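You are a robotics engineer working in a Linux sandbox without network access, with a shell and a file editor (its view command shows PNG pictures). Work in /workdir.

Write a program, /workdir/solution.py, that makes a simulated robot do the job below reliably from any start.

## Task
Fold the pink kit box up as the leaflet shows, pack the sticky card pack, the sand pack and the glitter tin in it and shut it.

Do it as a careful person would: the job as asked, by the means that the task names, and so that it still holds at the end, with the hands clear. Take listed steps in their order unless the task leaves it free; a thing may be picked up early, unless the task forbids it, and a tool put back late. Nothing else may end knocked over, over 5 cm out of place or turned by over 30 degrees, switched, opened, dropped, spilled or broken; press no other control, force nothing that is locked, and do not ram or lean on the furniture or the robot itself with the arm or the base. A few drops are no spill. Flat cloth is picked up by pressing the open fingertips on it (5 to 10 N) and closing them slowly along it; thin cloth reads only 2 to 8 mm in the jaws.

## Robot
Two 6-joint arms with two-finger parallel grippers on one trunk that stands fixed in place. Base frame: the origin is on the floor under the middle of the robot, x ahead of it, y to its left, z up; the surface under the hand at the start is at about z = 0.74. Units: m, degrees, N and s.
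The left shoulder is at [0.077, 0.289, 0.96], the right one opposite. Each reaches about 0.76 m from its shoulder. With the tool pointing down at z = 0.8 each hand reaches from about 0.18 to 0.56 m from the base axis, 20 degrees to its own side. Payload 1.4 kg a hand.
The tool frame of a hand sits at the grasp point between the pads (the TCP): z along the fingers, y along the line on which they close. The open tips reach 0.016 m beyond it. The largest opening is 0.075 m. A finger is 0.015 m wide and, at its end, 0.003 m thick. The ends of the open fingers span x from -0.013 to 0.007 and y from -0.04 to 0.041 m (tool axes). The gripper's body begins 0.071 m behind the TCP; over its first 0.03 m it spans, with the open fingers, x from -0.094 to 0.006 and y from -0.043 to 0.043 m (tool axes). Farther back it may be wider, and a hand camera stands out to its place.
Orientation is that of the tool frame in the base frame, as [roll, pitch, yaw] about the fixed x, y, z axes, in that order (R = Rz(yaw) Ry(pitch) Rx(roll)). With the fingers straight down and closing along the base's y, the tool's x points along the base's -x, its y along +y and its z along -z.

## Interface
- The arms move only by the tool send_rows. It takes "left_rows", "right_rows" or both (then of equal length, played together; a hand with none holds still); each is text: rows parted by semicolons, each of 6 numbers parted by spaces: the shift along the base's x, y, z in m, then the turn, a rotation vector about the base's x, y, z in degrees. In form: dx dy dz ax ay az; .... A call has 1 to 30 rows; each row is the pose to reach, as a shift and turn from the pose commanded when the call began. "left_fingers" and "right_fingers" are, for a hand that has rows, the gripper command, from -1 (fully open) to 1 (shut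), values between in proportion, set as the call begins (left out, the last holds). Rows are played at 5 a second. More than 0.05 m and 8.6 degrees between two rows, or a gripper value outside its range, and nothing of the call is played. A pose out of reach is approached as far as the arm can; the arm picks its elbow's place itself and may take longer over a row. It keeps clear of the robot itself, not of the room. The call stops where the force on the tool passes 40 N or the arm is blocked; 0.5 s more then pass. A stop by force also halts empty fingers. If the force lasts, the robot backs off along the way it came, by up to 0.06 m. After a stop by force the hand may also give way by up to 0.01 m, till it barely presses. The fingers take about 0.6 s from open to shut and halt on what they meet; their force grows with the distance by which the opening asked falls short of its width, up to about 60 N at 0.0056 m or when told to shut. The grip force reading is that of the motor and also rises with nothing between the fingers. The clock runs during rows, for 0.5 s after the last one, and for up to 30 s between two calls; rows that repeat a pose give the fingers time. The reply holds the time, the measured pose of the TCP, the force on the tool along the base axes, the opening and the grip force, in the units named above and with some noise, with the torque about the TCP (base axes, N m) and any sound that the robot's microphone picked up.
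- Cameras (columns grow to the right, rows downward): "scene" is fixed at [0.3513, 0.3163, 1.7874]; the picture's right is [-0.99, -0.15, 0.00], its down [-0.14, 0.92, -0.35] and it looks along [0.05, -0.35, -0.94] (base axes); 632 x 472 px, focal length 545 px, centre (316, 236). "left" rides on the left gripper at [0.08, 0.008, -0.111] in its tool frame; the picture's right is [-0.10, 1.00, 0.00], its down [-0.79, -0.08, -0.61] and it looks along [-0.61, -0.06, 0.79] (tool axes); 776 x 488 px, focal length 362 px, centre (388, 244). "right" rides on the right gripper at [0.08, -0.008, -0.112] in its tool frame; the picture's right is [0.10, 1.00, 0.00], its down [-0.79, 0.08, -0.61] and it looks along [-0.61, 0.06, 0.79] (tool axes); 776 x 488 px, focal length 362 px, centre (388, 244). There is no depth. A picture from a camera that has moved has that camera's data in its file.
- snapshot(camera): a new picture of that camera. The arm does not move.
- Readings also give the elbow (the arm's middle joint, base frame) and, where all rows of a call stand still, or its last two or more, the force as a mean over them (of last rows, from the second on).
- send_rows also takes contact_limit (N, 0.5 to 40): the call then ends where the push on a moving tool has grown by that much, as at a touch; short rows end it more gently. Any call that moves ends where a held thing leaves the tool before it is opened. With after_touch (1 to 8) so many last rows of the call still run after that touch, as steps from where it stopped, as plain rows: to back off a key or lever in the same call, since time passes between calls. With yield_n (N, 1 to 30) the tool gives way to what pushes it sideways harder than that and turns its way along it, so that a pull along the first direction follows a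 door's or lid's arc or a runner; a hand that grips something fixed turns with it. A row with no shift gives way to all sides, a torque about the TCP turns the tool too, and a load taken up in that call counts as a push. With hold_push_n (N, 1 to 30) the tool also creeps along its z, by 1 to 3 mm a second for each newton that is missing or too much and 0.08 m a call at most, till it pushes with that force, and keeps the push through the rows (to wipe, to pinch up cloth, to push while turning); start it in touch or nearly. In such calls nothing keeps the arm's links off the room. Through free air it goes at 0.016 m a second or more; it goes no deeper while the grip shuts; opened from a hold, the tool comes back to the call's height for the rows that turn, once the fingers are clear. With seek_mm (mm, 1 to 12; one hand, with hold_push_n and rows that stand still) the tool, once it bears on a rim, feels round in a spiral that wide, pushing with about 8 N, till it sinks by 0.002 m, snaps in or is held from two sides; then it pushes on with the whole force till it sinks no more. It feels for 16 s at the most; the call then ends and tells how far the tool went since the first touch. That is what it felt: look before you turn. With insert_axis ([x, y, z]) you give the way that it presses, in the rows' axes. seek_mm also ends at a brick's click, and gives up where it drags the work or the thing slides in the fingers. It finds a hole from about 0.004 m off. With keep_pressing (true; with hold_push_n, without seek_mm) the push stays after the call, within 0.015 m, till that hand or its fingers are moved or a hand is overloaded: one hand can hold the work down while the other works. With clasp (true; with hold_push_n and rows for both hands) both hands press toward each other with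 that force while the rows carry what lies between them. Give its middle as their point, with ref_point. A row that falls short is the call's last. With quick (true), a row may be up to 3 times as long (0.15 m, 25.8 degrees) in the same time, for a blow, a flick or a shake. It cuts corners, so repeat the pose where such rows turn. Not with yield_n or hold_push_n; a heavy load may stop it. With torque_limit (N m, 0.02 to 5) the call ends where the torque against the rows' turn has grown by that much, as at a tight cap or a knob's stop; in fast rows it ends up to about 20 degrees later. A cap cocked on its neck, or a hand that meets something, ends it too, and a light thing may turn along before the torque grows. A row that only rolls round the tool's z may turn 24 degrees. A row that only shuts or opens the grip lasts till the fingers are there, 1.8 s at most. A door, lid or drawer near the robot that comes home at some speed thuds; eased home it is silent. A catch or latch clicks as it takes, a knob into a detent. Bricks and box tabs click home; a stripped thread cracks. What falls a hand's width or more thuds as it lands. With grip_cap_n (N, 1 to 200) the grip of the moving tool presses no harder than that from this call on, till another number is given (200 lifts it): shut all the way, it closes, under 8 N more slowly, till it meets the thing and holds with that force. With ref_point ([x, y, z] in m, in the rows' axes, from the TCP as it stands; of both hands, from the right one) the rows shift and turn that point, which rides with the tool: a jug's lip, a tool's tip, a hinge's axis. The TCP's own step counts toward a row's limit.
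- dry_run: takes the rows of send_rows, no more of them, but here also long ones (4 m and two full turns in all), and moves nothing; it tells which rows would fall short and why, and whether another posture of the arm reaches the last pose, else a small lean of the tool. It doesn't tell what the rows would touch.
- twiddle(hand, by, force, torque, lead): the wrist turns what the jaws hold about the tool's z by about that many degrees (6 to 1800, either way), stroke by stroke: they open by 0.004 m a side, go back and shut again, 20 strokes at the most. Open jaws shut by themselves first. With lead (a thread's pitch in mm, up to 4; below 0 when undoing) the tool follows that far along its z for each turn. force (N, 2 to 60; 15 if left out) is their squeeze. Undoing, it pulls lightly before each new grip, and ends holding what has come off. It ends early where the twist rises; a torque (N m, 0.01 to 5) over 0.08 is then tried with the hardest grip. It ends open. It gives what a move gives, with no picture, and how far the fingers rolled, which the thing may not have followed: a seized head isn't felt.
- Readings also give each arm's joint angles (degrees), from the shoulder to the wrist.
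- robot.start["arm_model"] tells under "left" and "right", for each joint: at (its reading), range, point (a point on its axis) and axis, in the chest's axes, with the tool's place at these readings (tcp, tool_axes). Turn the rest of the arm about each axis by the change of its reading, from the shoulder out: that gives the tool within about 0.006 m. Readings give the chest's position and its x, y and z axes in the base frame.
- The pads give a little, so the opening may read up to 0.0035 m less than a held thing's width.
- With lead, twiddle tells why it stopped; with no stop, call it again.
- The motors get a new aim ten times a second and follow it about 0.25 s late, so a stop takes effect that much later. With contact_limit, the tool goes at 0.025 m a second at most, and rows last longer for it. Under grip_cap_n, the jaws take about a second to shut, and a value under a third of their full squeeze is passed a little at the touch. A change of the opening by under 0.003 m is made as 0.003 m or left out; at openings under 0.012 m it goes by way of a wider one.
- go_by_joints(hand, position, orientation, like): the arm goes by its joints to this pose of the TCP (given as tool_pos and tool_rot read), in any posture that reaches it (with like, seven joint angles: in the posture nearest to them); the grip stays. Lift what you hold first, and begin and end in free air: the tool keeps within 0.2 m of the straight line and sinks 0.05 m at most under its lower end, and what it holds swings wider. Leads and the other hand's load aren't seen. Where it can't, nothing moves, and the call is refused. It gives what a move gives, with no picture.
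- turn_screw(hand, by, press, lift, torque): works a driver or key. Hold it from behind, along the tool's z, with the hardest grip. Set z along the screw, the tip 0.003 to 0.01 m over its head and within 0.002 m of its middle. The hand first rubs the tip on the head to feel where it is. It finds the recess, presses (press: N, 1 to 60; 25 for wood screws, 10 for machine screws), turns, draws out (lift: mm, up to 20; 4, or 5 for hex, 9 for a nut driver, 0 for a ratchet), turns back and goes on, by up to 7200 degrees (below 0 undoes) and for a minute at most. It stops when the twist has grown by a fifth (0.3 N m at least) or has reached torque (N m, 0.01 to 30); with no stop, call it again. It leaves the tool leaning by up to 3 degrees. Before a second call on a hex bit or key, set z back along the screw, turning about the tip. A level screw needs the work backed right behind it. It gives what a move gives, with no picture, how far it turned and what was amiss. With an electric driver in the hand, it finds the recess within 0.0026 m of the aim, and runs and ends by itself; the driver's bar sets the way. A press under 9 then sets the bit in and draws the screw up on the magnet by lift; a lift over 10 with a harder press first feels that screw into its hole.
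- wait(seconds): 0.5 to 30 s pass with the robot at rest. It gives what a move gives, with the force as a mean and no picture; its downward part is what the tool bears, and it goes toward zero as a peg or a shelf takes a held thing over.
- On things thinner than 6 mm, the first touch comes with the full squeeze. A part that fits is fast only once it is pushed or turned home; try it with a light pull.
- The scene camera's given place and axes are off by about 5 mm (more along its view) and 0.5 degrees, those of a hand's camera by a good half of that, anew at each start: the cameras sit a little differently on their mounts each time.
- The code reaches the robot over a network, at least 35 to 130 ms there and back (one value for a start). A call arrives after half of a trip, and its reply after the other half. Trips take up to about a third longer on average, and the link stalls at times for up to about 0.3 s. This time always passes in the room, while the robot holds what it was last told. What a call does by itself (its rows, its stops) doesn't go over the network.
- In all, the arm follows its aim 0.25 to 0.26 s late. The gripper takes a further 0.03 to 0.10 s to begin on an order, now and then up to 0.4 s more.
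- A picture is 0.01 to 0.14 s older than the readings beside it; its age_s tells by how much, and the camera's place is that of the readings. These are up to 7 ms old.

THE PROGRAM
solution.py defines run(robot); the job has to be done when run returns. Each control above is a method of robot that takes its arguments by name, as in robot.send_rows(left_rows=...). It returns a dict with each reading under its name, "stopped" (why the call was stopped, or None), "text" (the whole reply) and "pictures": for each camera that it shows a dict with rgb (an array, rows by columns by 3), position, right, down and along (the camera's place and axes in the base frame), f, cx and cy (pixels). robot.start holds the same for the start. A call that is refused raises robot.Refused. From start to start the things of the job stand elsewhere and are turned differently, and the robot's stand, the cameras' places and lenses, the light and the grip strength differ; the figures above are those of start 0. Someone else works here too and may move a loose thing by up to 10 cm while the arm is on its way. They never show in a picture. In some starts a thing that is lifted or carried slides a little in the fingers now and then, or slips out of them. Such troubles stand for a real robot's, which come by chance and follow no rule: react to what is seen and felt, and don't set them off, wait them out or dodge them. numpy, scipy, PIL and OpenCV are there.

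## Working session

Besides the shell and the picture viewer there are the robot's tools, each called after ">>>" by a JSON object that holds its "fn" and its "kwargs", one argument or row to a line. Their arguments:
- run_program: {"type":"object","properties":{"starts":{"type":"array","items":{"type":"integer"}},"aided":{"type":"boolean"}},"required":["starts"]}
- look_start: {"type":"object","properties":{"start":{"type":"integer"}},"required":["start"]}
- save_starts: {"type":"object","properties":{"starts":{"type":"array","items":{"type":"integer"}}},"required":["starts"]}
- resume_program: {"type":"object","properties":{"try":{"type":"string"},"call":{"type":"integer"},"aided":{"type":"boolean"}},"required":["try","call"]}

Start 0 reads:
time: 0.0
left_tool_pos: [0.3144, 0.1137, 0.9531]
left_tool_rot: [-179.3, 0.2, 179.4]
left_contact_force: [-1.3, 0.5, -0.8]
left_moment: [0.01, -0.03, 0.0]
left_finger_gap: 0.075
left_gripper_force: 0.1
left_joint angles: [31.8, 17.2, 0.0, 90.8, 71.4, 89.5, 31.3]
left_elbow: [0.143, 0.248, 1.2118]
right_tool_pos: [0.3104, -0.1231, 0.953]
right_tool_rot: [179.4, 0.1, -179.5]
right_contact_force: [-1.2, -0.5, 0.0]
right_moment: [0.01, 0.02, -0.01]
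right_finger_gap: 0.075
right_gripper_force: 0.1
right_joint angles: [30.8, 15.5, 0.0, 93.0, 71.1, 89.6, 30.3]
right_elbow: [0.1381, -0.2541, 1.2141]
chest position: [0.0, -0.0001, 0.9601]
chest axes: [[1.0, -0.0002, 0.0], [0.0002, 1.0, 0.0], [0.0, 0.0, 1.0]]
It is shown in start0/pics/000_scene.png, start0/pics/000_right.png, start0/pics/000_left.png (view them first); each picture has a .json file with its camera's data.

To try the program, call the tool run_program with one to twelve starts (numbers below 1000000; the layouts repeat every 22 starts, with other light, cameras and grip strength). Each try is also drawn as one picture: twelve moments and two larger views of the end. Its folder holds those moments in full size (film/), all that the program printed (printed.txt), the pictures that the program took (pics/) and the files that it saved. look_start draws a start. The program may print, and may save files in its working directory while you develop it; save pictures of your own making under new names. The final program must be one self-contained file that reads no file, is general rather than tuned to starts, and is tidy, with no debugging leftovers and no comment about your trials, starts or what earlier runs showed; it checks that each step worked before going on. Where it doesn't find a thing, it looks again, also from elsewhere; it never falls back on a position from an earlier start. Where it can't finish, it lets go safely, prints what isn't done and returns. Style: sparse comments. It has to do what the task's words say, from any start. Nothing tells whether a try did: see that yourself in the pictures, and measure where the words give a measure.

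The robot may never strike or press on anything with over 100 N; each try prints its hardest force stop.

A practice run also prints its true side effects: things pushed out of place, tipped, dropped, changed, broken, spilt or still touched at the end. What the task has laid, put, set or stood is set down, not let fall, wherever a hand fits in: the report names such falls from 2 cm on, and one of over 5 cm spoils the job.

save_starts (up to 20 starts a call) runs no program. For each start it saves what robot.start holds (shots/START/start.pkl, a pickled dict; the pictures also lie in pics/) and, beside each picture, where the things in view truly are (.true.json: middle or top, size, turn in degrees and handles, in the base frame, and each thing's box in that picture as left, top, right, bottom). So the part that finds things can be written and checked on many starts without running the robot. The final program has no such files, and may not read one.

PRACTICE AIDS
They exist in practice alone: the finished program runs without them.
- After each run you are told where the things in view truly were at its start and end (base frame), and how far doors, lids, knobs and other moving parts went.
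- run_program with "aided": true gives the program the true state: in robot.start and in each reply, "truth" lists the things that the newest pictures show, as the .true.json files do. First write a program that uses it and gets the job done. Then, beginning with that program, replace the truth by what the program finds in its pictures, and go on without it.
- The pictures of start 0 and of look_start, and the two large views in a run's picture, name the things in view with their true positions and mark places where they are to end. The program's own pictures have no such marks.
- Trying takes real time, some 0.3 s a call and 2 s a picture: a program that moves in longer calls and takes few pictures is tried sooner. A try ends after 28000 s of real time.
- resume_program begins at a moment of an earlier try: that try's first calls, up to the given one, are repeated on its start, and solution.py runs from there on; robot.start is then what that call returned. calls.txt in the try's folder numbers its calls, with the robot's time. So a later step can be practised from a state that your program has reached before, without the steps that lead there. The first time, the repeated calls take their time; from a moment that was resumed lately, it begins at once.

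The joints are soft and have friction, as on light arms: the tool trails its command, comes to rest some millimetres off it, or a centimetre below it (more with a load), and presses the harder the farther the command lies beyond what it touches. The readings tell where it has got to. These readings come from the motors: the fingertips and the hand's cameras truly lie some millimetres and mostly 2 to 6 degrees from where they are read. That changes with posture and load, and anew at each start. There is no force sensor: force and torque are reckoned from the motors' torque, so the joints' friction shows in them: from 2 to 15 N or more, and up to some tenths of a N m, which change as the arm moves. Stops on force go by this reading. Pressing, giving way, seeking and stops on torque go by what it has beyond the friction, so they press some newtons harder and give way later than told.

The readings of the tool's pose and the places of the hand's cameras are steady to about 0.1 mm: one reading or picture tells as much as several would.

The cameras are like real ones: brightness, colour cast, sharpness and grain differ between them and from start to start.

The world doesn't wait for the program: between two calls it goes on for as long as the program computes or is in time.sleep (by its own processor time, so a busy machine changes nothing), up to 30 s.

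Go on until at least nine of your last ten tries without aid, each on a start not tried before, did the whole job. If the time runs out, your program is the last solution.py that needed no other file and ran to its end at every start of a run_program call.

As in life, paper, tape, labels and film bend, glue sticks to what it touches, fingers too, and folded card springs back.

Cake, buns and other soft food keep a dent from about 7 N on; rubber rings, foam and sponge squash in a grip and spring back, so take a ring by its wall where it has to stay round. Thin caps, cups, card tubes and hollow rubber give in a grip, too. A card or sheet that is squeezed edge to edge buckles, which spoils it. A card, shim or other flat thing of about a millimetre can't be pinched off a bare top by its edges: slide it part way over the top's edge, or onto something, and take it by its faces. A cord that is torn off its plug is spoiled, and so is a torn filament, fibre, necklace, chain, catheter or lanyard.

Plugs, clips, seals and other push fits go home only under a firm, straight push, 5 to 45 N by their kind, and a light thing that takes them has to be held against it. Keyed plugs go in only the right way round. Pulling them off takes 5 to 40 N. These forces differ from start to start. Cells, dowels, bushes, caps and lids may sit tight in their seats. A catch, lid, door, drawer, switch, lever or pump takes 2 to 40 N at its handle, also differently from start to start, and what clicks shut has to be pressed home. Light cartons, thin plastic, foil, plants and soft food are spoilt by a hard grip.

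```bash
cd /workdir; ls -laR . | head -50; cat start0/pics/*.json; nproc; free -g; python3 -V; pip list 2>/dev/null | head -50
```

```text
.:
total 16
drwxr-xr-x  4 agent agent 4096 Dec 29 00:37 .
drwxr-xr-x 22 root  root  4096 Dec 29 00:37 ..
drwxr-xr-x  2 agent agent 4096 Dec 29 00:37 pics
drwxr-xr-x  3 agent agent 4096 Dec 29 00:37 start0

./pics:
total 8
drwxr-xr-x 2 agent agent 4096 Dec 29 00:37 .
drwxr-xr-x 4 agent agent 4096 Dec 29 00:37 ..

./start0:
total 12
drwxr-xr-x 3 agent agent 4096 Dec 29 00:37 .
drwxr-xr-x 4 agent agent 4096 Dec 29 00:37 ..
drwxr-xr-x 2 agent agent 4096 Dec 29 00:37 pics

./start0/pics:
total 1512
drwxr-xr-x 2 agent agent   4096 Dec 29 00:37 .
drwxr-xr-x 3 agent agent   4096 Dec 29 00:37 ..
-rw-r--r-- 1 agent agent    200 Jan  1  1970 000_left.json
-rw-r--r-- 1 agent agent 481346 Jan  1  1970 000_left.png
-rw-r--r-- 1 agent agent    199 Jan  1  1970 000_right.json
-rw-r--r-- 1 agent agent 571976 Jan  1  1970 000_right.png
-rw-r--r-- 1 agent agent    197 Jan  1  1970 000_scene.json
-rw-r--r-- 1 agent agent 469290 Jan  1  1970 000_scene.png
{"position": [0.2333, 0.1235, 1.0646], "right": [0.1076, 0.9942, -0.0114], "down": [0.7843, -0.0779, 0.6154], "along": [0.6109, -0.0751, -0.7881], "f": 362.1, "cx": 388.0, "cy": 244.0, "age_s": 0.041}{"position": [0.2294, -0.1319, 1.0649], "right": [-0.1062, 0.9943, 0.0105], "down": [0.7856, 0.0774, 0.6139], "along": [0.6095, 0.0734, -0.7893], "f": 362.1, "cx": 388.0, "cy": 244.0, "age_s": 0.023}{"position": [0.3513, 0.3163, 1.7874], "right": [-0.9881, -0.1541, 0.0], "down": [-0.1442, 0.9248, -0.352], "along": [0.0542, -0.3478, -0.936], "f": 545.4, "cx": 316.0, "cy": 236.0, "age_s": 0.048}2
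               total        used        free      shared  buff/cache   available
Mem:               3           0           3           0           0           3
Swap:              0           0           0
Python 3.13.15
```

View /workdir/start0/pics/000_scene.png

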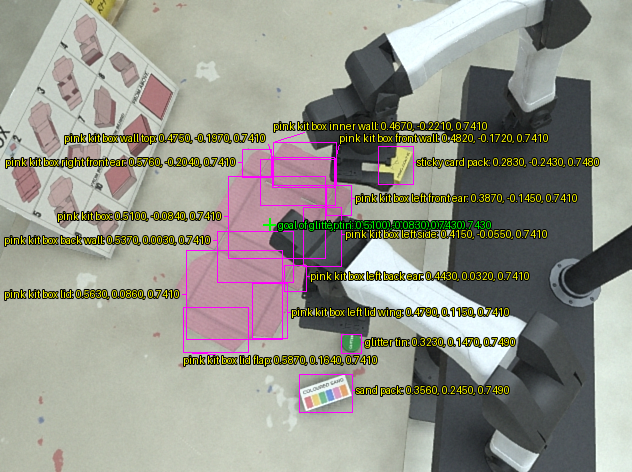

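View /workdir/start0/pics/000_right.png

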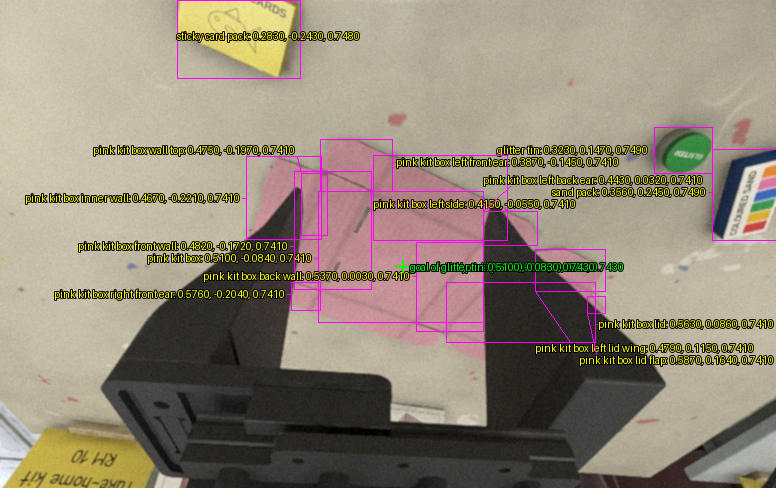

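View /workdir/start0/pics/000_left.png

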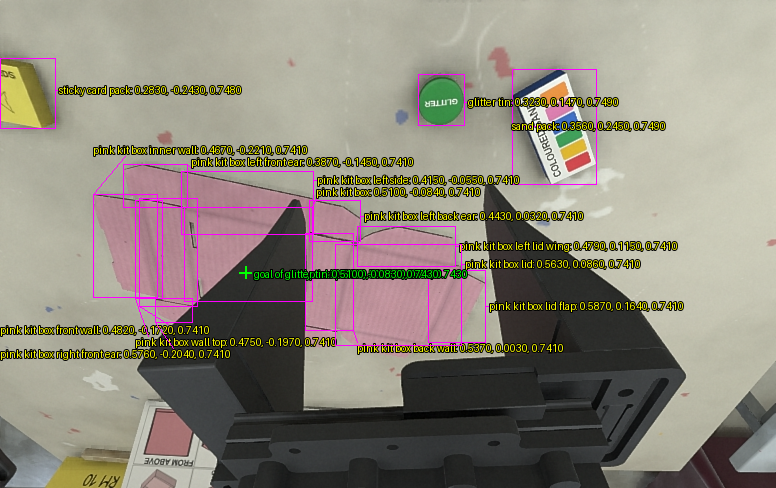

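>>> {"fn": "save_starts", "kwargs": {
  "starts": [0,1,2,3,4,5,6,7,8,9,10]
}}

```text
shots/0: start.pkl, pics/000_scene.true.json, pics/000_right.true.json, pics/000_left.true.json
shots/1: start.pkl, pics/000_scene.true.json, pics/000_right.true.json, pics/000_left.true.json
shots/2: start.pkl, pics/000_scene.true.json, pics/000_right.true.json, pics/000_left.true.json
shots/3: start.pkl, pics/000_scene.true.json, pics/000_right.true.json, pics/000_left.true.json
shots/4: start.pkl, pics/000_scene.true.json, pics/000_right.true.json, pics/000_left.true.json
shots/5: start.pkl, pics/000_scene.true.json, pics/000_right.true.json, pics/000_left.true.json
shots/6: start.pkl, pics/000_scene.true.json, pics/000_right.true.json, pics/000_left.true.json
shots/7: start.pkl, pics/000_scene.true.json, pics/000_right.true.json, pics/000_left.true.json
shots/8: start.pkl, pics/000_scene.true.json, pics/000_right.true.json, pics/000_left.true.json
shots/9: start.pkl, pics/000_scene.true.json, pics/000_right.true.json, pics/000_left.true.json
shots/10: start.pkl, pics/000_scene.true.json, pics/000_right.true.json, pics/000_left.true.json
```

```bash
cd /workdir; ls -R . | head -60; python3 -c "import numpy, scipy, cv2, PIL; print(numpy.__version__, scipy.__version__, cv2.__version__, PIL.__version__)"; python3 -c "import matplotlib" ; python3 -c "import mujoco"; which gcc g++ cc
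```

```text
.:
pics
shots
start0

./pics:

./shots:
0
1
10
2
3
4
5
6
7
8
9

./shots/0:
pics
start.pkl

./shots/0/pics:
000_left.json
000_left.png
000_left.true.json
000_right.json
000_right.png
000_right.true.json
000_scene.json
000_scene.png
000_scene.true.json

./shots/1:
pics
start.pkl

./shots/1/pics:
000_left.json
000_left.png
000_left.true.json
000_right.json
000_right.png
000_right.true.json
000_scene.json
000_scene.png
000_scene.true.json

./shots/10:
pics
start.pkl

./shots/10/pics:
000_left.json
000_left.png
000_left.true.json
000_right.json
000_right.png
2.3.5 1.16.1 4.12.0 12.3.0Traceback (most recent call last):
  File "<string>", line 1, in <module>
    import matplotlib
ModuleNotFoundError: No module named 'matplotlib'
which: no gcc in (/usr/local/sbin:/usr/local/bin:/usr/sbin:/usr/bin:/sbin:/bin)
which: no g++ in (/usr/local/sbin:/usr/local/bin:/usr/sbin:/usr/bin:/sbin:/bin)
which: no cc in (/usr/local/sbin:/usr/local/bin:/usr/sbin:/usr/bin:/sbin:/bin)
```

>>> {"fn": "save_starts", "kwargs": {
  "starts": [11,12,13,14,15,16,17,18,19,20,21]
}}

```text
shots/11: start.pkl, pics/000_scene.true.json, pics/000_right.true.json, pics/000_left.true.json
shots/12: start.pkl, pics/000_scene.true.json, pics/000_right.true.json, pics/000_left.true.json
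shots/13: start.pkl, pics/000_scene.true.json, pics/000_right.true.json, pics/000_left.true.json
shots/14: start.pkl, pics/000_scene.true.json, pics/000_right.true.json, pics/000_left.true.json
shots/15: start.pkl, pics/000_scene.true.json, pics/000_right.true.json, pics/000_left.true.json
shots/16: start.pkl, pics/000_scene.true.json, pics/000_right.true.json, pics/000_left.true.json
shots/17: start.pkl, pics/000_scene.true.json, pics/000_right.true.json, pics/000_left.true.json
shots/18: start.pkl, pics/000_scene.true.json, pics/000_right.true.json, pics/000_left.true.json
shots/19: start.pkl, pics/000_scene.true.json, pics/000_right.true.json, pics/000_left.true.json
shots/20: start.pkl, pics/000_scene.true.json, pics/000_right.true.json, pics/000_left.true.json
shots/21: start.pkl, pics/000_scene.true.json, pics/000_right.true.json, pics/000_left.true.json
```

```bash
cd /workdir; cat shots/0/pics/000_scene.true.json; echo; python3 -c "
import pickle
d=pickle.load(open('shots/0/start.pkl','rb'))
for k,v in d.items():
    if k=='pictures':
        for c,p in v.items(): print(c,{a:(b if a!='rgb' else b.shape) for a,b in p.items()})
    else: print(k,':',v)
"
```

```text
{"time_s": 0.0, "things": [{"name": "pink kit box", "centre": [0.51, -0.084, 0.741], "size": [0.153, 0.138, 0.003], "yaw": -17.0, "tilt": 0, "foot_top_z": [0.74, 0.743], "box": [228, 176, 325, 258]}, {"name": "sticky card pack", "centre": [0.283, -0.243, 0.748], "size": [0.076, 0.052, 0.016], "yaw": 75.0, "tilt": 0, "foot_top_z": [0.74, 0.756], "box": [378, 146, 413, 184]}, {"name": "pink kit box inside", "top": [0.51, -0.083, 0.743], "size": [0.126, 0.101], "yaw": -17.0}, {"name": "sand pack", "centre": [0.356, 0.245, 0.749], "size": [0.088, 0.04, 0.018], "yaw": -153.0, "tilt": 0, "foot_top_z": [0.74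, 0.758], "box": [299, 374, 352, 412]}, {"name": "glitter tin", "centre": [0.323, 0.147, 0.749], "size": [0.037, 0.037, 0.019], "yaw": -90.0, "tilt": 0, "foot_top_z": [0.74, 0.759], "box": [341, 334, 361, 353]}, {"name": "pink kit box left front ear", "centre": [0.387, -0.145, 0.741], "handles": [[0.389, -0.169, 0.741]], "moves": "turns", "axis": [-0.95, 0.3, 0.0], "pivot": [0.395, -0.117, 0.741], "now": -0.0, "shut_open": [90.0, 0.0], "box": [326, 185, 351, 215]}, {"name": "pink kit box left side", "centre": [0.415, -0.055, 0.741], "moves": "turns", "axis": [0.3, 0.95, 0.0], "pivot": [0.437, -0.061, 0.741], "now": -0.0, "shut_open": [90.0, 0.0], "box": [303, 207, 341, 266]}, {"name": "pink kit box left back ear", "centre": [0.443, 0.032, 0.741], "handles": [[0.457, 0.048, 0.741]], "moves": "turns", "axis": [0.95, -0.3, 0.0], "pivot": [0.434, 0.008, 0.741], "now": 0.0, "shut_open": [90.0, 0.0], "box": [284, 265, 306, 291]}, {"name": "pink kit box left lid wing", "centre": [0.479, 0.115, 0.741], "handles": [[0.47, 0.128, 0.741]], "moves": "turns", "axis": [0.3, 0.95, 0.0], "pivot": [0.494, 0.107, 0.741], "now": 0.0, "shut_open": [90.0, 0.0], "box": [252, 283, 287, 338]}, {"name": "pink kit box front wall", "centre": [0.482, -0.172, 0.741], "moves": "turns", "axis": [-0.95, 0.3, 0.0], "pivot": [0.489, -0.15, 0.741], "now": -0.0, "shut_open": [90.0, 0.0], "box": [260, 159, 335, 205]}, {"name": "pink kit box wall top", "centre": [0.475, -0.197, 0.741], "moves": "turns", "axis": [-0.95, 0.3, 0.0], "pivot": [0.476, -0.193, 0.741], "now": -0.0, "shut_open": [90.0, 0.0], "box": [272, 157, 334, 187]}, {"name": "pink kit box inner wall", "centre": [0.467, -0.221, 0.741], "handles": [[0.463, -0.234, 0.741]], "moves": "turns", "axis": [-0.95, 0.3, 0.0], "pivot": [0.474, -0.2, 0.741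], "now": 0.0, "shut_open": [90.0, 0.0], "box": [273, 142, 336, 185]}, {"name": "pink kit box back wall", "centre": [0.537, 0.003, 0.741], "moves": "turns", "axis": [0.95, -0.3, 0.0], "pivot": [0.53, -0.018, 0.741], "now": -0.0, "shut_open": [90.0, 0.0], "box": [217, 231, 293, 282]}, {"name": "pink kit box lid", "centre": [0.563, 0.086, 0.741], "moves": "turns", "axis": [0.95, -0.3, 0.0], "pivot": [0.544, 0.025, 0.741], "now": 0.0, "shut_open": [90.0, 0.0], "box": [186, 250, 282, 339]}, {"name": "pink kit box right front ear", "centre": [0.576, -0.204, 0.741], "handles": [[0.565, -0.224, 0.741]], "moves": "turns", "axis": [-0.95, 0.3, 0.0], "pivot": [0.585, -0.177, 0.741], "now": -0.0, "shut_open": [90.0, 0.0], "box": [242, 149, 271, 177]}, {"name": "pink kit box lid flap", "centre": [0.587, 0.164, 0.741], "handles": [[0.591, 0.174, 0.741]], "moves": "turns", "axis": [0.95, -0.3, 0.0], "pivot": [0.582, 0.147, 0.741], "now": 0.0, "shut_open": [90.0, 0.0], "box": [183, 307, 248, 352]}]}
stopped : None
text : time: 0.0
left_tool_pos: [0.3144, 0.1137, 0.9531]
left_tool_rot: [-179.3, 0.2, 179.4]
left_contact_force: [-1.3, 0.5, -0.8]
left_moment: [0.01, -0.03, 0.0]
left_finger_gap: 0.075
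left_gripper_force: 0.1
left_joint angles: [31.8, 17.2, 0.0, 90.8, 71.4, 89.5, 31.3]
left_elbow: [0.143, 0.248, 1.2118]
right_tool_pos: [0.3104, -0.1231, 0.953]
right_tool_rot: [179.4, 0.1, -179.5]
right_contact_force: [-1.2, -0.5, 0.0]
right_moment: [0.01, 0.02, -0.01]
right_finger_gap: 0.075
right_gripper_force: 0.1
right_joint angles: [30.8, 15.5, 0.0, 93.0, 71.1, 89.6, 30.3]
right_elbow: [0.1381, -0.2541, 1.2141]
chest position: [0.0, -0.0001, 0.9601]
chest axes: [[1.0, -0.0002, 0.0], [0.0002, 1.0, 0.0], [0.0, 0.0, 1.0]]
time : 0.0
left_tool_pos : [0.3144, 0.1137, 0.9531]
left_tool_rot : [-179.3, 0.2, 179.4]
left_contact_force : [-1.3, 0.5, -0.8]
left_moment : [0.01, -0.03, 0.0]
left_finger_gap : 0.075
left_gripper_force : 0.1
left_joint angles : [31.8, 17.2, 0.0, 90.8, 71.4, 89.5, 31.3]
left_elbow : [0.143, 0.248, 1.2118]
right_tool_pos : [0.3104, -0.1231, 0.953]
right_tool_rot : [179.4, 0.1, -179.5]
right_contact_force : [-1.2, -0.5, 0.0]
right_moment : [0.01, 0.02, -0.01]
right_finger_gap : 0.075
right_gripper_force : 0.1
right_joint angles : [30.8, 15.5, 0.0, 93.0, 71.1, 89.6, 30.3]
right_elbow : [0.1381, -0.2541, 1.2141]
chest position : [0.0, -0.0001, 0.9601]
chest axes : [[1.0, -0.0002, 0.0], [0.0002, 1.0, 0.0], [0.0, 0.0, 1.0]]
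scene {'position': array([0.3513, 0.3163, 1.7874]), 'right': array([-0.9881, -0.1541,  0.    ]), 'down': array([-0.1442,  0.9248, -0.352 ]), 'along': array([ 0.0542, -0.3478, -0.936 ]), 'f': 545.4, 'cx': 316.0, 'cy': 236.0, 'age_s': 0.048, 'rgb': (472, 632, 3)}
right {'position': array([ 0.2294, -0.1319,  1.0649]), 'right': array([-0.1062,  0.9943,  0.0105]), 'down': array([0.7856, 0.0774, 0.6139]), 'along': array([ 0.6095,  0.0734, -0.7893]), 'f': 362.1, 'cx': 388.0, 'cy': 244.0, 'age_s': 0.023, 'rgb': (488, 776, 3)}
left {'position': array([0.2333, 0.1235, 1.0646]), 'right': array([ 0.1076,  0.9942, -0.0114]), 'down': array([ 0.7843, -0.0779,  0.6154]), 'along': array([ 0.6109, -0.0751, -0.7881]), 'f': 362.1, 'cx': 388.0, 'cy': 244.0, 'age_s': 0.041, 'rgb': (488, 776, 3)}
arm_model : {'left': {'at': [31.8, 17.19, 0.0, 90.82, 71.43, 89.49, 31.26], 'range': [[-148.0, 173.0], [-88.0, 118.0], [0.0, 0.0], [2.0, 175.0], [-88.0, 88.0], [2.0, 178.0], [-118.0, 118.0]], 'point': [[0.06, 0.3, -0.0409], [0.077, 0.2894, 0.0], [0.077, 0.2894, 0.0], [0.1433, 0.2483, 0.2522], [0.3571, 0.1158, 0.2335], [0.3913, 0.0946, 0.1599], [0.3578, 0.115, 0.1242]], 'axis': [[0.0, 0.0, -1.0], [0.527, 0.8499, 0.0], [0.0, 0.0, 0.0], [0.527, 0.8499, 0.0], [0.527, 0.8499, 0.0], [0.8499, -0.5269, 0.0097], [-0.0036, 0.0127, 0.9999]], 'slides': [False, False, False, False, False, False, False], 'tcp': [0.3143, 0.1137, -0.0069], 'tool_axes': [[-1.0, 0.0094, -0.0037], [0.0095, 0.9999, -0.0127], [0.0036, -0.0127, -0.9999]]}, 'right': {'at': [30.83, 15.5, 0.0, 93.04, 71.08, 89.56, 30.31], 'range': [[-148.0, 173.0], [-88.0, 118.0], [0.0, 0.0], [2.0, 175.0], [-88.0, 88.0], [2.0, 178.0], [-118.0, 118.0]], 'point': [[0.06, -0.3, -0.0409], [0.0772, -0.2897, 0.0], [0.0772, -0.2897, 0.0], [0.1377, -0.2536, 0.2544],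 [0.3536, -0.1247, 0.2334], [0.3879, -0.1043, 0.1597], [0.354, -0.1242, 0.1241]], 'axis': [[0.0, 0.0, 1.0], [-0.5126, 0.8586, 0.0], [0.0, 0.0, 0.0], [-0.5126, 0.8586, 0.0], [-0.5126, 0.8586, 0.0], [-0.8586, -0.5126, -0.0066], [0.0017, 0.01, -0.9999]], 'slides': [False, False, False, False, False, False, False], 'tcp': [0.3103, -0.1233, -0.007], 'tool_axes': [[-1.0, -0.0092, -0.0018], [-0.0092, 0.9999, 0.01], [0.0017, 0.01, -0.9999]]}}
```

View /workdir/shots/0/pics/000_scene.png

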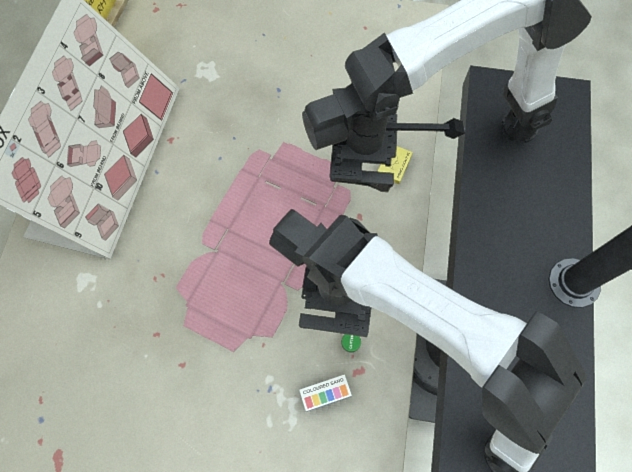

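```bash
cd /workdir; mkdir -p tmp; cat > tools_m.py <<'E'
import sys
from PIL import Image, ImageDraw
def montage(paths,out,cols,scale=1.0,labels=None):
    ims=[Image.open(p).convert('RGB') if isinstance(p,str) else Image.fromarray(p) for p in paths]
    w=int(max(i.width for i in ims)*scale);h=int(max(i.height for i in ims)*scale)
    rows=(len(ims)+cols-1)//cols
    M=Image.new('RGB',(cols*w,rows*h))
    for k,i in enumerate(ims):
        i=i.resize((int(i.width*scale),int(i.height*scale)),Image.LANCZOS)
        d=ImageDraw.Draw(i);d.rectangle([0,0,150,12],fill=(0,0,0));d.text((2,0),str(labels[k]) if labels else (paths[k][-28:] if isinstance(paths[k],str) else str(k)),fill=(255,255,0))
        M.paste(i,((k%cols)*w,(k//cols)*h))
    M.save(out)
if __name__=='__main__':
    montage(sys.argv[4:],sys.argv[1],int(sys.argv[2]),float(sys.argv[3]))
E
python3 tools_m.py tmp/m.png 4 0.75 $(for i in $(seq 1 12); do echo shots/$i/pics/000_scene.png; done)
python3 - <<'E'
import json,glob
for s in range(22):
    T={}
    for c in ['scene','left','right']:
        for t in json.load(open(f'shots/{s}/pics/000_{c}.true.json'))['things']: T[t['name']]=t
    print(s,end=' ')
    for n in ['pink kit box','pink kit box inside','sticky card pack','sand pack','glitter tin']:
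        t=T.get(n)
        if t: print(n[-6:],t.get('centre',''),t['size'],t['yaw'],end=' | ')
    print([n for n in T if not n.startswith('pink') and n not in ['sticky card pack','sand pack','glitter tin']])
E
```

```text
0 it box [0.51, -0.084, 0.741] [0.153, 0.138, 0.003] -17.0 | inside  [0.126, 0.101] -17.0 | d pack [0.283, -0.243, 0.748] [0.076, 0.052, 0.016] 75.0 | d pack [0.356, 0.245, 0.749] [0.088, 0.04, 0.018] -153.0 | er tin [0.323, 0.147, 0.749] [0.037, 0.037, 0.019] -90.0 | []
1 it box [0.416, -0.038, 0.741] [0.153, 0.138, 0.003] -92.0 | inside  [0.126, 0.101] -92.0 | d pack [0.37, -0.352, 0.748] [0.076, 0.052, 0.016] 7.0 | d pack [0.609, 0.262, 0.749] [0.088, 0.04, 0.018] 132.0 | er tin [0.383, 0.231, 0.749] [0.037, 0.037, 0.019] -76.0 | []
2 it box [0.457, 0.055, 0.741] [0.153, 0.138, 0.003] -57.0 | inside  [0.126, 0.101] -57.0 | d pack [0.555, -0.267, 0.748] [0.076, 0.052, 0.016] -3.0 | d pack [0.287, 0.194, 0.749] [0.088, 0.04, 0.018] 179.0 | er tin [0.408, 0.306, 0.749] [0.037, 0.037, 0.019] -127.0 | []
3 it box [0.337, -0.063, 0.741] [0.153, 0.138, 0.003] -117.0 | inside  [0.126, 0.101] -117.0 | d pack [0.31, -0.341, 0.748] [0.076, 0.052, 0.016] -173.0 | d pack [0.358, 0.359, 0.749] [0.088, 0.04, 0.018] 105.0 | er tin [0.582, 0.167, 0.749] [0.037, 0.037, 0.019] 111.0 | []
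4 it box [0.506, -0.074, 0.741] [0.153, 0.138, 0.003] -25.0 | inside  [0.126, 0.101] -25.0 | d pack [0.385, -0.335, 0.748] [0.076, 0.052, 0.016] 134.0 | d pack [0.618, 0.318, 0.749] [0.088, 0.04, 0.018] 172.0 | er tin [0.529, 0.271, 0.749] [0.037, 0.037, 0.019] -115.0 | []
5 it box [0.474, 0.082, 0.741] [0.153, 0.138, 0.003] 131.0 | inside  [0.126, 0.101] 131.0 | d pack [0.524, -0.185, 0.748] [0.076, 0.052, 0.016] 169.0 | d pack [0.502, 0.346, 0.749] [0.088, 0.04, 0.018] 119.0 | er tin [0.271, 0.233, 0.749] [0.037, 0.037, 0.019] 71.0 | []
6 it box [0.474, -0.116, 0.741] [0.153, 0.138, 0.003] -41.0 | inside  [0.126, 0.101] -41.0 | d pack [0.48, -0.355, 0.748] [0.076, 0.052, 0.016] 121.0 | d pack [0.592, 0.297, 0.749] [0.088, 0.04, 0.018] -63.0 | er tin [0.394, 0.239, 0.749] [0.037, 0.037, 0.019] 86.0 | []
7 it box [0.505, -0.118, 0.741] [0.153, 0.138, 0.003] -10.0 | inside  [0.126, 0.101] -10.0 | d pack [0.493, -0.405, 0.748] [0.076, 0.052, 0.016] -63.0 | d pack [0.333, 0.137, 0.749] [0.088, 0.04, 0.018] 91.0 | er tin [0.612, 0.231, 0.749] [0.037, 0.037, 0.019] 137.0 | []
8 it box [0.433, 0.008, 0.741] [0.153, 0.138, 0.003] -87.0 | inside  [0.126, 0.101] -87.0 | d pack [0.59, -0.171, 0.748] [0.076, 0.052, 0.016] -45.0 | d pack [0.589, 0.255, 0.749] [0.088, 0.04, 0.018] -147.0 | er tin [0.354, 0.317, 0.749] [0.037, 0.037, 0.019] -144.0 | []
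9 it box [0.41, 0.013, 0.741] [0.153, 0.138, 0.003] -61.0 | inside  [0.126, 0.101] -61.0 | d pack [0.312, -0.217, 0.748] [0.076, 0.052, 0.016] 100.0 | d pack [0.271, 0.337, 0.749] [0.088, 0.04, 0.018] -94.0 | er tin [0.356, 0.254, 0.749] [0.037, 0.037, 0.019] -33.0 | []
10 it box [0.395, -0.048, 0.741] [0.153, 0.138, 0.003] 69.0 | inside  [0.126, 0.101] 69.0 | d pack [0.284, -0.226, 0.748] [0.076, 0.052, 0.016] 124.0 | d pack [0.308, 0.267, 0.749] [0.088, 0.04, 0.018] -37.0 | er tin [0.645, 0.271, 0.749] [0.037, 0.037, 0.019] -159.0 | []
11 it box [0.396, -0.165, 0.741] [0.153, 0.138, 0.003] 69.0 | inside  [0.126, 0.101] 69.0 | d pack [0.274, -0.375, 0.748] [0.076, 0.052, 0.016] 80.0 | d pack [0.57, 0.288, 0.749] [0.088, 0.04, 0.018] -148.0 | er tin [0.389, 0.078, 0.749] [0.037, 0.037, 0.019] -154.0 | []
12 it box [0.45, -0.124, 0.741] [0.153, 0.138, 0.003] -113.0 | d pack [0.282, -0.307, 0.748] [0.076, 0.052, 0.016] -76.0 | d pack [0.43, 0.083, 0.749] [0.088, 0.04, 0.018] -114.0 | er tin [0.268, 0.012, 0.749] [0.037, 0.037, 0.019] 13.0 | []
13 it box [0.397, -0.122, 0.741] [0.153, 0.138, 0.003] 29.0 | inside  [0.126, 0.101] 29.0 | d pack [0.344, -0.379, 0.748] [0.076, 0.052, 0.016] -118.0 | d pack [0.558, 0.171, 0.749] [0.088, 0.04, 0.018] 156.0 | er tin [0.424, 0.172, 0.749] [0.037, 0.037, 0.019] 86.0 | []
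14 it box [0.481, 0.011, 0.741] [0.153, 0.138, 0.003] -132.0 | inside  [0.126, 0.101] -132.0 | d pack [0.416, -0.276, 0.748] [0.076, 0.052, 0.016] -107.0 | d pack [0.563, 0.223, 0.749] [0.088, 0.04, 0.018] -113.0 | er tin [0.612, 0.354, 0.749] [0.037, 0.037, 0.019] 155.0 | []
15 it box [0.498, 0.073, 0.741] [0.153, 0.138, 0.003] 99.0 | inside  [0.126, 0.101] 99.0 | d pack [0.549, -0.206, 0.748] [0.076, 0.052, 0.016] -167.0 | d pack [0.506, 0.365, 0.749] [0.088, 0.04, 0.018] -17.0 | er tin [0.461, 0.267, 0.749] [0.037, 0.037, 0.019] 92.0 | []
16 it box [0.35, 0.002, 0.741] [0.153, 0.138, 0.003] -87.0 | inside  [0.126, 0.101] -87.0 | d pack [0.296, -0.171, 0.748] [0.076, 0.052, 0.016] -22.0 | d pack [0.27, 0.217, 0.749] [0.088, 0.04, 0.018] 164.0 | er tin [0.36, 0.284, 0.749] [0.037, 0.037, 0.019] -146.0 | []
17 it box [0.483, -0.165, 0.741] [0.153, 0.138, 0.003] -11.0 | inside  [0.126, 0.101] -11.0 | d pack [0.376, -0.447, 0.748] [0.076, 0.052, 0.016] -148.0 | d pack [0.451, 0.235, 0.749] [0.088, 0.04, 0.018] -87.0 | er tin [0.524, 0.25, 0.749] [0.037, 0.037, 0.019] -32.0 | []
18 it box [0.361, -0.016, 0.741] [0.153, 0.138, 0.003] -93.0 | inside  [0.126, 0.101] -93.0 | d pack [0.449, -0.207, 0.748] [0.076, 0.052, 0.016] -98.0 | d pack [0.411, 0.198, 0.749] [0.088, 0.04, 0.018] 11.0 | er tin [0.61, 0.144, 0.749] [0.037, 0.037, 0.019] 32.0 | []
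19 it box [0.377, -0.002, 0.741] [0.153, 0.138, 0.003] -74.0 | inside  [0.126, 0.101] -74.0 | d pack [0.371, -0.21, 0.748] [0.076, 0.052, 0.016] -102.0 | d pack [0.326, 0.308, 0.749] [0.088, 0.04, 0.018] 114.0 | er tin [0.574, 0.26, 0.749] [0.037, 0.037, 0.019] -136.0 | []
20 it box [0.417, -0.015, 0.741] [0.153, 0.138, 0.003] 107.0 | inside  [0.126, 0.101] 107.0 | d pack [0.363, -0.315, 0.748] [0.076, 0.052, 0.016] -85.0 | d pack [0.249, 0.199, 0.749] [0.088, 0.04, 0.018] -101.0 | er tin [0.417, 0.258, 0.749] [0.037, 0.037, 0.019] -19.0 | []
21 it box [0.31, -0.125, 0.741] [0.153, 0.138, 0.003] -78.0 | inside  [0.126, 0.101] -78.0 | d pack [0.353, -0.371, 0.748] [0.076, 0.052, 0.016] -47.0 | d pack [0.407, 0.087, 0.749] [0.088, 0.04, 0.018] 9.0 | er tin [0.265, 0.144, 0.749] [0.037, 0.037, 0.019] 59.0 | []
```

View /workdir/tmp/m.png

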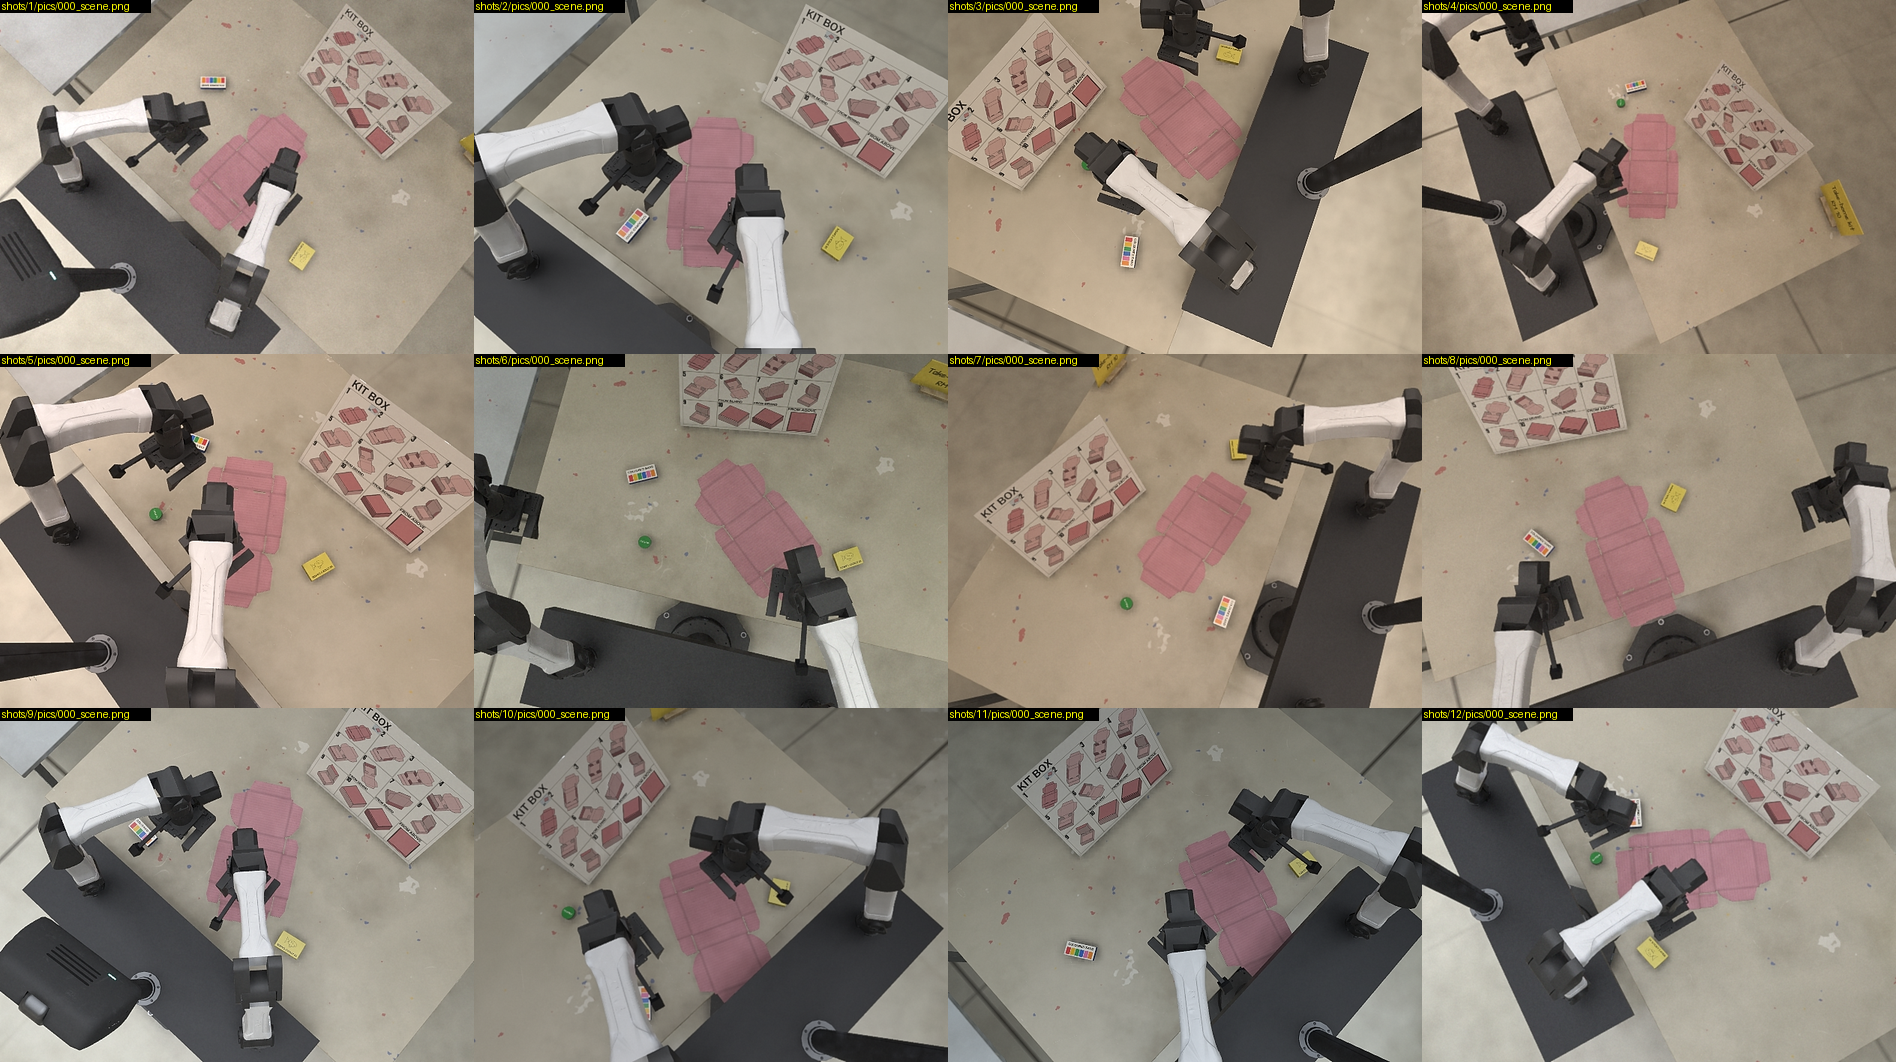

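```bash
cd /workdir; python3 - <<'E'
import pickle,numpy as np,cv2
for s in [2,5,7]:
    p=pickle.load(open(f'shots/{s}/start.pkl','rb'))['pictures']['scene']
    # top-down ortho
    xs=np.linspace(1.1,-0.1,600);ys=np.linspace(0.7,-0.7,700)
    X,Y=np.meshgrid(xs,ys,indexing='ij')
    P=np.stack([X,Y,np.full_like(X,0.74)],-1)-p['position']
    z=P@p['along'];u=P@p['right']/z*p['f']+p['cx'];v=P@p['down']/z*p['f']+p['cy']
    o=cv2.remap(p['rgb'],u.astype('f4'),v.astype('f4'),cv2.INTER_LINEAR)
    for x in np.arange(0,1.1,.1): 
        r=int((1.1-x)/1.2*600);cv2.line(o,(0,r),(700,r),(0,0,255),1);cv2.putText(o,'%.1f'%x,(0,r),0,.4,(255,0,0))
    for y in np.arange(-.6,.7,.1): 
        r=int((.7-y)/1.4*700);cv2.line(o,(r,0),(r,600),(0,0,255),1);cv2.putText(o,'%.1f'%y,(r,10),0,.4,(255,0,0))
    cv2.imwrite(f'tmp/o{s}.png',o[...,::-1])
E
python3 tools_m.py tmp/m.png 3 0.9 tmp/o2.png tmp/o5.png tmp/o7.png
```

```text
(no output)
```

View /workdir/tmp/m.png

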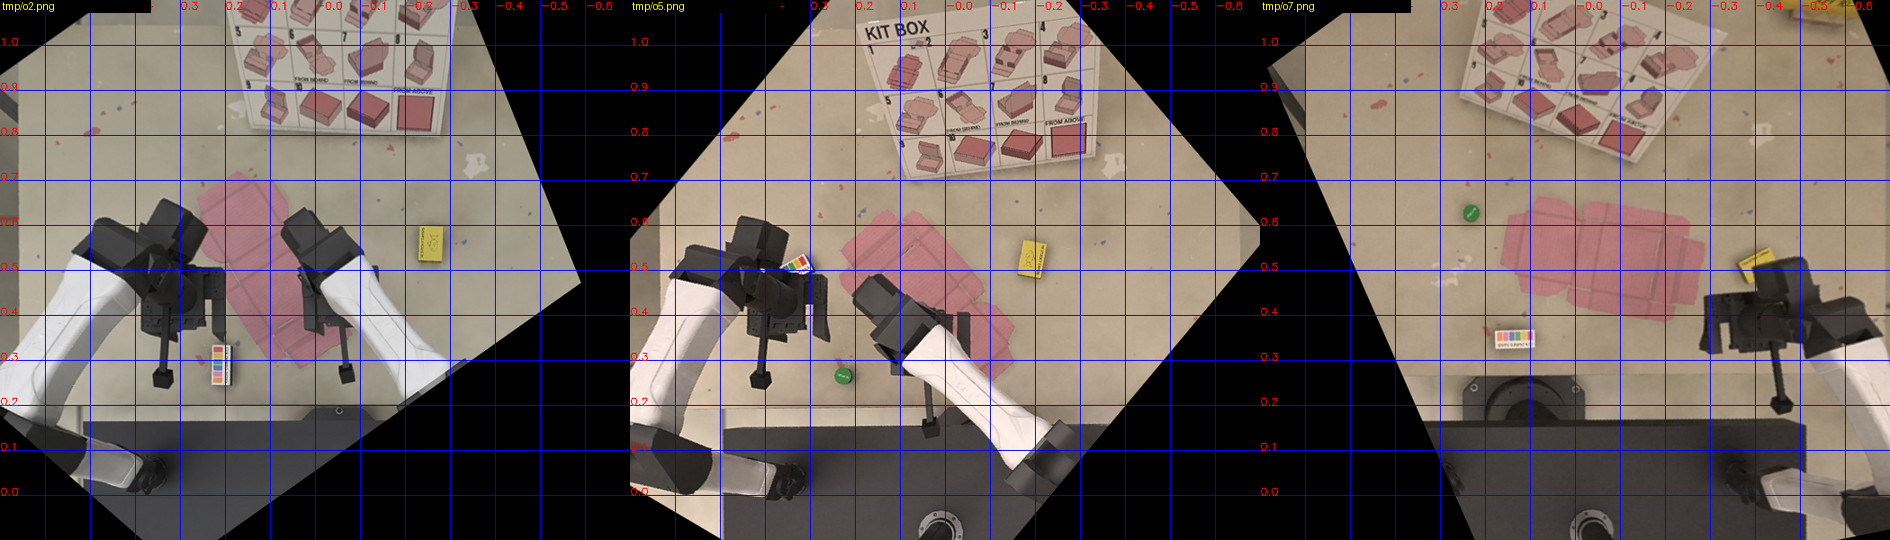

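```bash
cd /workdir; cat > solution.py <<'E'
import numpy as np, os, sys
from scipy.spatial.transform import Rotation as Rot
def run(robot):
    print(os.getcwd(), os.listdir('.'), __file__ if '__file__' in globals() else None, os.path.exists('/workdir/tools_m.py'))
    print(dir(robot))
    def go(h,p,R):
        try:
            r=robot.go_by_joints(hand=h,position=list(map(float,p)),orientation=list(map(float,R.as_euler('xyz',degrees=True))))
            print(r['text'])
        except robot.Refused as e: print('refused',e)
    D=Rot.from_euler('xyz',[180,0,180],degrees=True)
    go('right',[0.3,-0.45,0.98],D)
    go('left',[0.3,0.45,0.98],D)
    robot.snapshot(camera='scene')
    go('left',[0.45,0.0,1.0],D)
    robot.snapshot(camera='left')
    go('left',[0.48,-0.1,0.88],D)
    robot.snapshot(camera='left')
    go('left',[0.52,0.1,0.88],D)
    robot.snapshot(camera='left')
    for p,a in [([0.62,0.05,1.05],35),([0.72,0.05,0.98],40),([0.70,-0.02,0.98],40),([0.72,0.05,0.90],40)]:
        go('left',p,Rot.from_euler('y',-a,degrees=True)*D)
        robot.snapshot(camera='left')
    go('left',[0.3,0.45,0.98],D)
    for p,a in [([0.62,-0.1,1.05],35),([0.72,-0.1,0.98],40),([0.72,-0.1,0.90],40)]:
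        go('right',p,Rot.from_euler('y',-a,degrees=True)*D)
        r=robot.snapshot(camera='right')
    print(r.keys(), r['text'])
    r=robot.send_rows(right_rows='-0.02 0 0.02 0 0 0',right_fingers=1)
    print(r.keys(), r['text'], r['pictures'].keys())
    print(r.get('truth'))
    r=robot.snapshot(camera='right')
    print(robot.dry_run(right_rows='0.2 0 0.02 0 0 0'))
E
```

```text
(no output)
```

>>> {"fn": "run_program", "kwargs": {
  "starts": [0],
  "aided": true
}}

```text
start 0: the program ran to its end; ended at 6 s after 27 calls; force stops 0; side effects: none; picture: runs/003_start0/film.png
truly, at the start (base frame, m): pink kit box middle [0.51, -0.084, 0.741], turned -17.0 degrees; sticky card pack middle [0.283, -0.243, 0.748], turned 75.0 degrees; pink kit box inside top [0.51, -0.083, 0.743], turned -17.0 degrees; sand pack middle [0.356, 0.245, 0.749], turned -153.0 degrees; glitter tin middle [0.323, 0.147, 0.749], turned -90.0 degrees; pink kit box left front ear middle [0.387, -0.145, 0.741], turned to -0.0 degrees (shut 90.0, open 0.0); pink kit box left side middle [0.415, -0.055, 0.741], turned to -0.0 degrees (shut 90.0, open 0.0); pink kit box left back ear middle [0.443, 0.032, 0.741], turned to 0.0 degrees (shut 90.0, open 0.0); pink kit box left lid wing middle [0.479, 0.115, 0.741], turned to 0.0 degrees (shut 90.0, open 0.0); pink kit box front wall middle [0.482, -0.172, 0.741], turned to -0.0 degrees (shut 90.0, open 0.0); pink kit box wall top middle [0.475, -0.197, 0.741], turned to -0.0 degrees (shut 90.0, open 0.0); pink kit box inner wall middle [0.467, -0.221, 0.741], turned to 0.0 degrees (shut 90.0, open 0.0); pink kit box back wall middle [0.537, 0.003, 0.741], turned to -0.0 degrees (shut 90.0, open 0.0); pink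 kit box lid middle [0.563, 0.086, 0.741], turned to 0.0 degrees (shut 90.0, open 0.0); pink kit box right front ear middle [0.576, -0.204, 0.741], turned to -0.0 degrees (shut 90.0, open 0.0); pink kit box lid flap middle [0.587, 0.164, 0.741], turned to 0.0 degrees (shut 90.0, open 0.0)
truly, at the end (base frame, m): pink kit box middle [0.51, -0.084, 0.741], turned -17.0 degrees; sticky card pack middle [0.283, -0.243, 0.748], turned 75.0 degrees; pink kit box inside top [0.51, -0.083, 0.743], turned -17.0 degrees; sand pack middle [0.356, 0.245, 0.749], turned -153.0 degrees; glitter tin middle [0.323, 0.147, 0.749], turned -90.0 degrees; pink kit box inner wall middle [0.467, -0.221, 0.741], turned to 0.0 degrees (shut 90.0, open 0.0); pink kit box wall top middle [0.475, -0.197, 0.741], turned to -0.0 degrees (shut 90.0, open 0.0); pink kit box left front ear middle [0.387, -0.145, 0.741], turned to -0.0 degrees (shut 90.0, open 0.0); pink kit box front wall middle [0.482, -0.172, 0.741], turned to -0.0 degrees (shut 90.0, open 0.0); pink kit box left lid wing middle [0.479, 0.115, 0.741], turned to 0.0 degrees (shut 90.0, open 0.0)
truly, parts that move: pink kit box left front ear turns from 90 (shut) to 0 (open) degrees: -0 at the start, -0 to -0 on the way, -0 at the end; pink kit box left side turns from 90 (shut) to 0 (open) degrees: -0 at the start, -0 to -0 on the way, -0 at the end; pink kit box left back ear turns from 90 (shut) to 0 (open) degrees: 0 at the start, 0 to 0 on the way, 0 at the end; pink kit box left lid wing turns from 90 (shut) to 0 (open) degrees: 0 at the start, 0 to 0 on the way, 0 at the end; pink kit box front wall turns from 90 (shut) to 0 (open) degrees: -0 at the start, -0 to -0 on the way, -0 at the end; pink kit box wall top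 turns from 90 (shut) to 0 (open) degrees: -0 at the start, -0 to -0 on the way, -0 at the end; pink kit box inner wall turns from 90 (shut) to 0 (open) degrees: 0 at the start, 0 to 0 on the way, 0 at the end; pink kit box back wall turns from 90 (shut) to 0 (open) degrees: -0 at the start, -0 to -0 on the way, -0 at the end
me': 'pink kit box left lid wing', 'centre': [0.479, 0.115, 0.741], 'handles': [[0.47, 0.128, 0.741]], 'moves': 'turns', 'axis': [0.3, 0.95, 0.0], 'pivot': [0.494, 0.107, 0.741], 'now': 0.0, 'shut_open': [90.0, 0.0]}]
{'stopped': None, 'text': 'right hand would fall short: row 1 (row 1: joint 4 at its end (1 is at the shoulder); short by 0.112 m and 0.0 degrees; no clear posture reaches the last pose from here; it does with the tool turned by [0.0, -15.0, 0.0] degrees about the base axes)', 'right hand would fall short': 'row 1 (row 1: joint 4 at its end (1 is at the shoulder); short by 0.112 m and 0.0 degrees; no clear posture reaches the last pose from here; it does with the tool turned by [0.0, -15.0, 0.0] degrees about the base axes)', 'truth': [{'name': 'pink kit box', 'centre': [0.51, -0.084, 0.741], 'size': [0.153, 0.138, 0.003], 'yaw': -17.0, 'tilt': 0, 'foot_top_z': [0.74, 0.743]}, {'name': 'sticky card pack', 'centre': [0.283, -0.243, 0.748], 'size': [0.076, 0.052, 0.016], 'yaw': 75.0, 'tilt': 0, 'foot_top_z': [0.74, 0.756]}, {'name': 'pink kit box inside', 'top': [0.51, -0.083, 0.743], 'size': [0.126, 0.101], 'yaw': -17.0}, {'name': 'sand pack', 'centre': [0.356, 0.245, 0.749], 'size': [0.088, 0.04, 0.018], 'yaw': -153.0, 'tilt': 0, 'foot_top_z': [0.74, 0.758]}, {'name': 'glitter tin', 'centre': [0.323, 0.147, 0.749], 'size': [0.037, 0.037, 0.019], 'yaw': -90.0, 'tilt': 0, 'foot_top_z': [0.74, 0.759]}, {'name': 'pink kit box inner wall',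 'centre': [0.467, -0.221, 0.741], 'handles': [[0.463, -0.234, 0.741]], 'moves': 'turns', 'axis': [-0.95, 0.3, 0.0], 'pivot': [0.474, -0.2, 0.741], 'now': 0.0, 'shut_open': [90.0, 0.0]}, {'name': 'pink kit box wall top', 'centre': [0.475, -0.197, 0.741], 'moves': 'turns', 'axis': [-0.95, 0.3, 0.0], 'pivot': [0.476, -0.193, 0.741], 'now': -0.0, 'shut_open': [90.0, 0.0]}, {'name': 'pink kit box left front ear', 'centre': [0.387, -0.145, 0.741], 'handles': [[0.389, -0.169, 0.741]], 'moves': 'turns', 'axis': [-0.95, 0.3, 0.0], 'pivot': [0.395, -0.117, 0.741], 'now': -0.0, 'shut_open': [90.0, 0.0]}, {'name': 'pink kit box front wall', 'centre': [0.482, -0.172, 0.741], 'moves': 'turns', 'axis': [-0.95, 0.3, 0.0], 'pivot': [0.489, -0.15, 0.741], 'now': -0.0, 'shut_open': [90.0, 0.0]}, {'name': 'pink kit box left lid wing', 'centre': [0.479, 0.115, 0.741], 'handles': [[0.47, 0.128, 0.741]], 'moves': 'turns', 'axis': [0.3, 0.95, 0.0], 'pivot': [0.494, 0.107, 0.741], 'now': 0.0, 'shut_open': [90.0, 0.0]}], 'pictures': {}}
```

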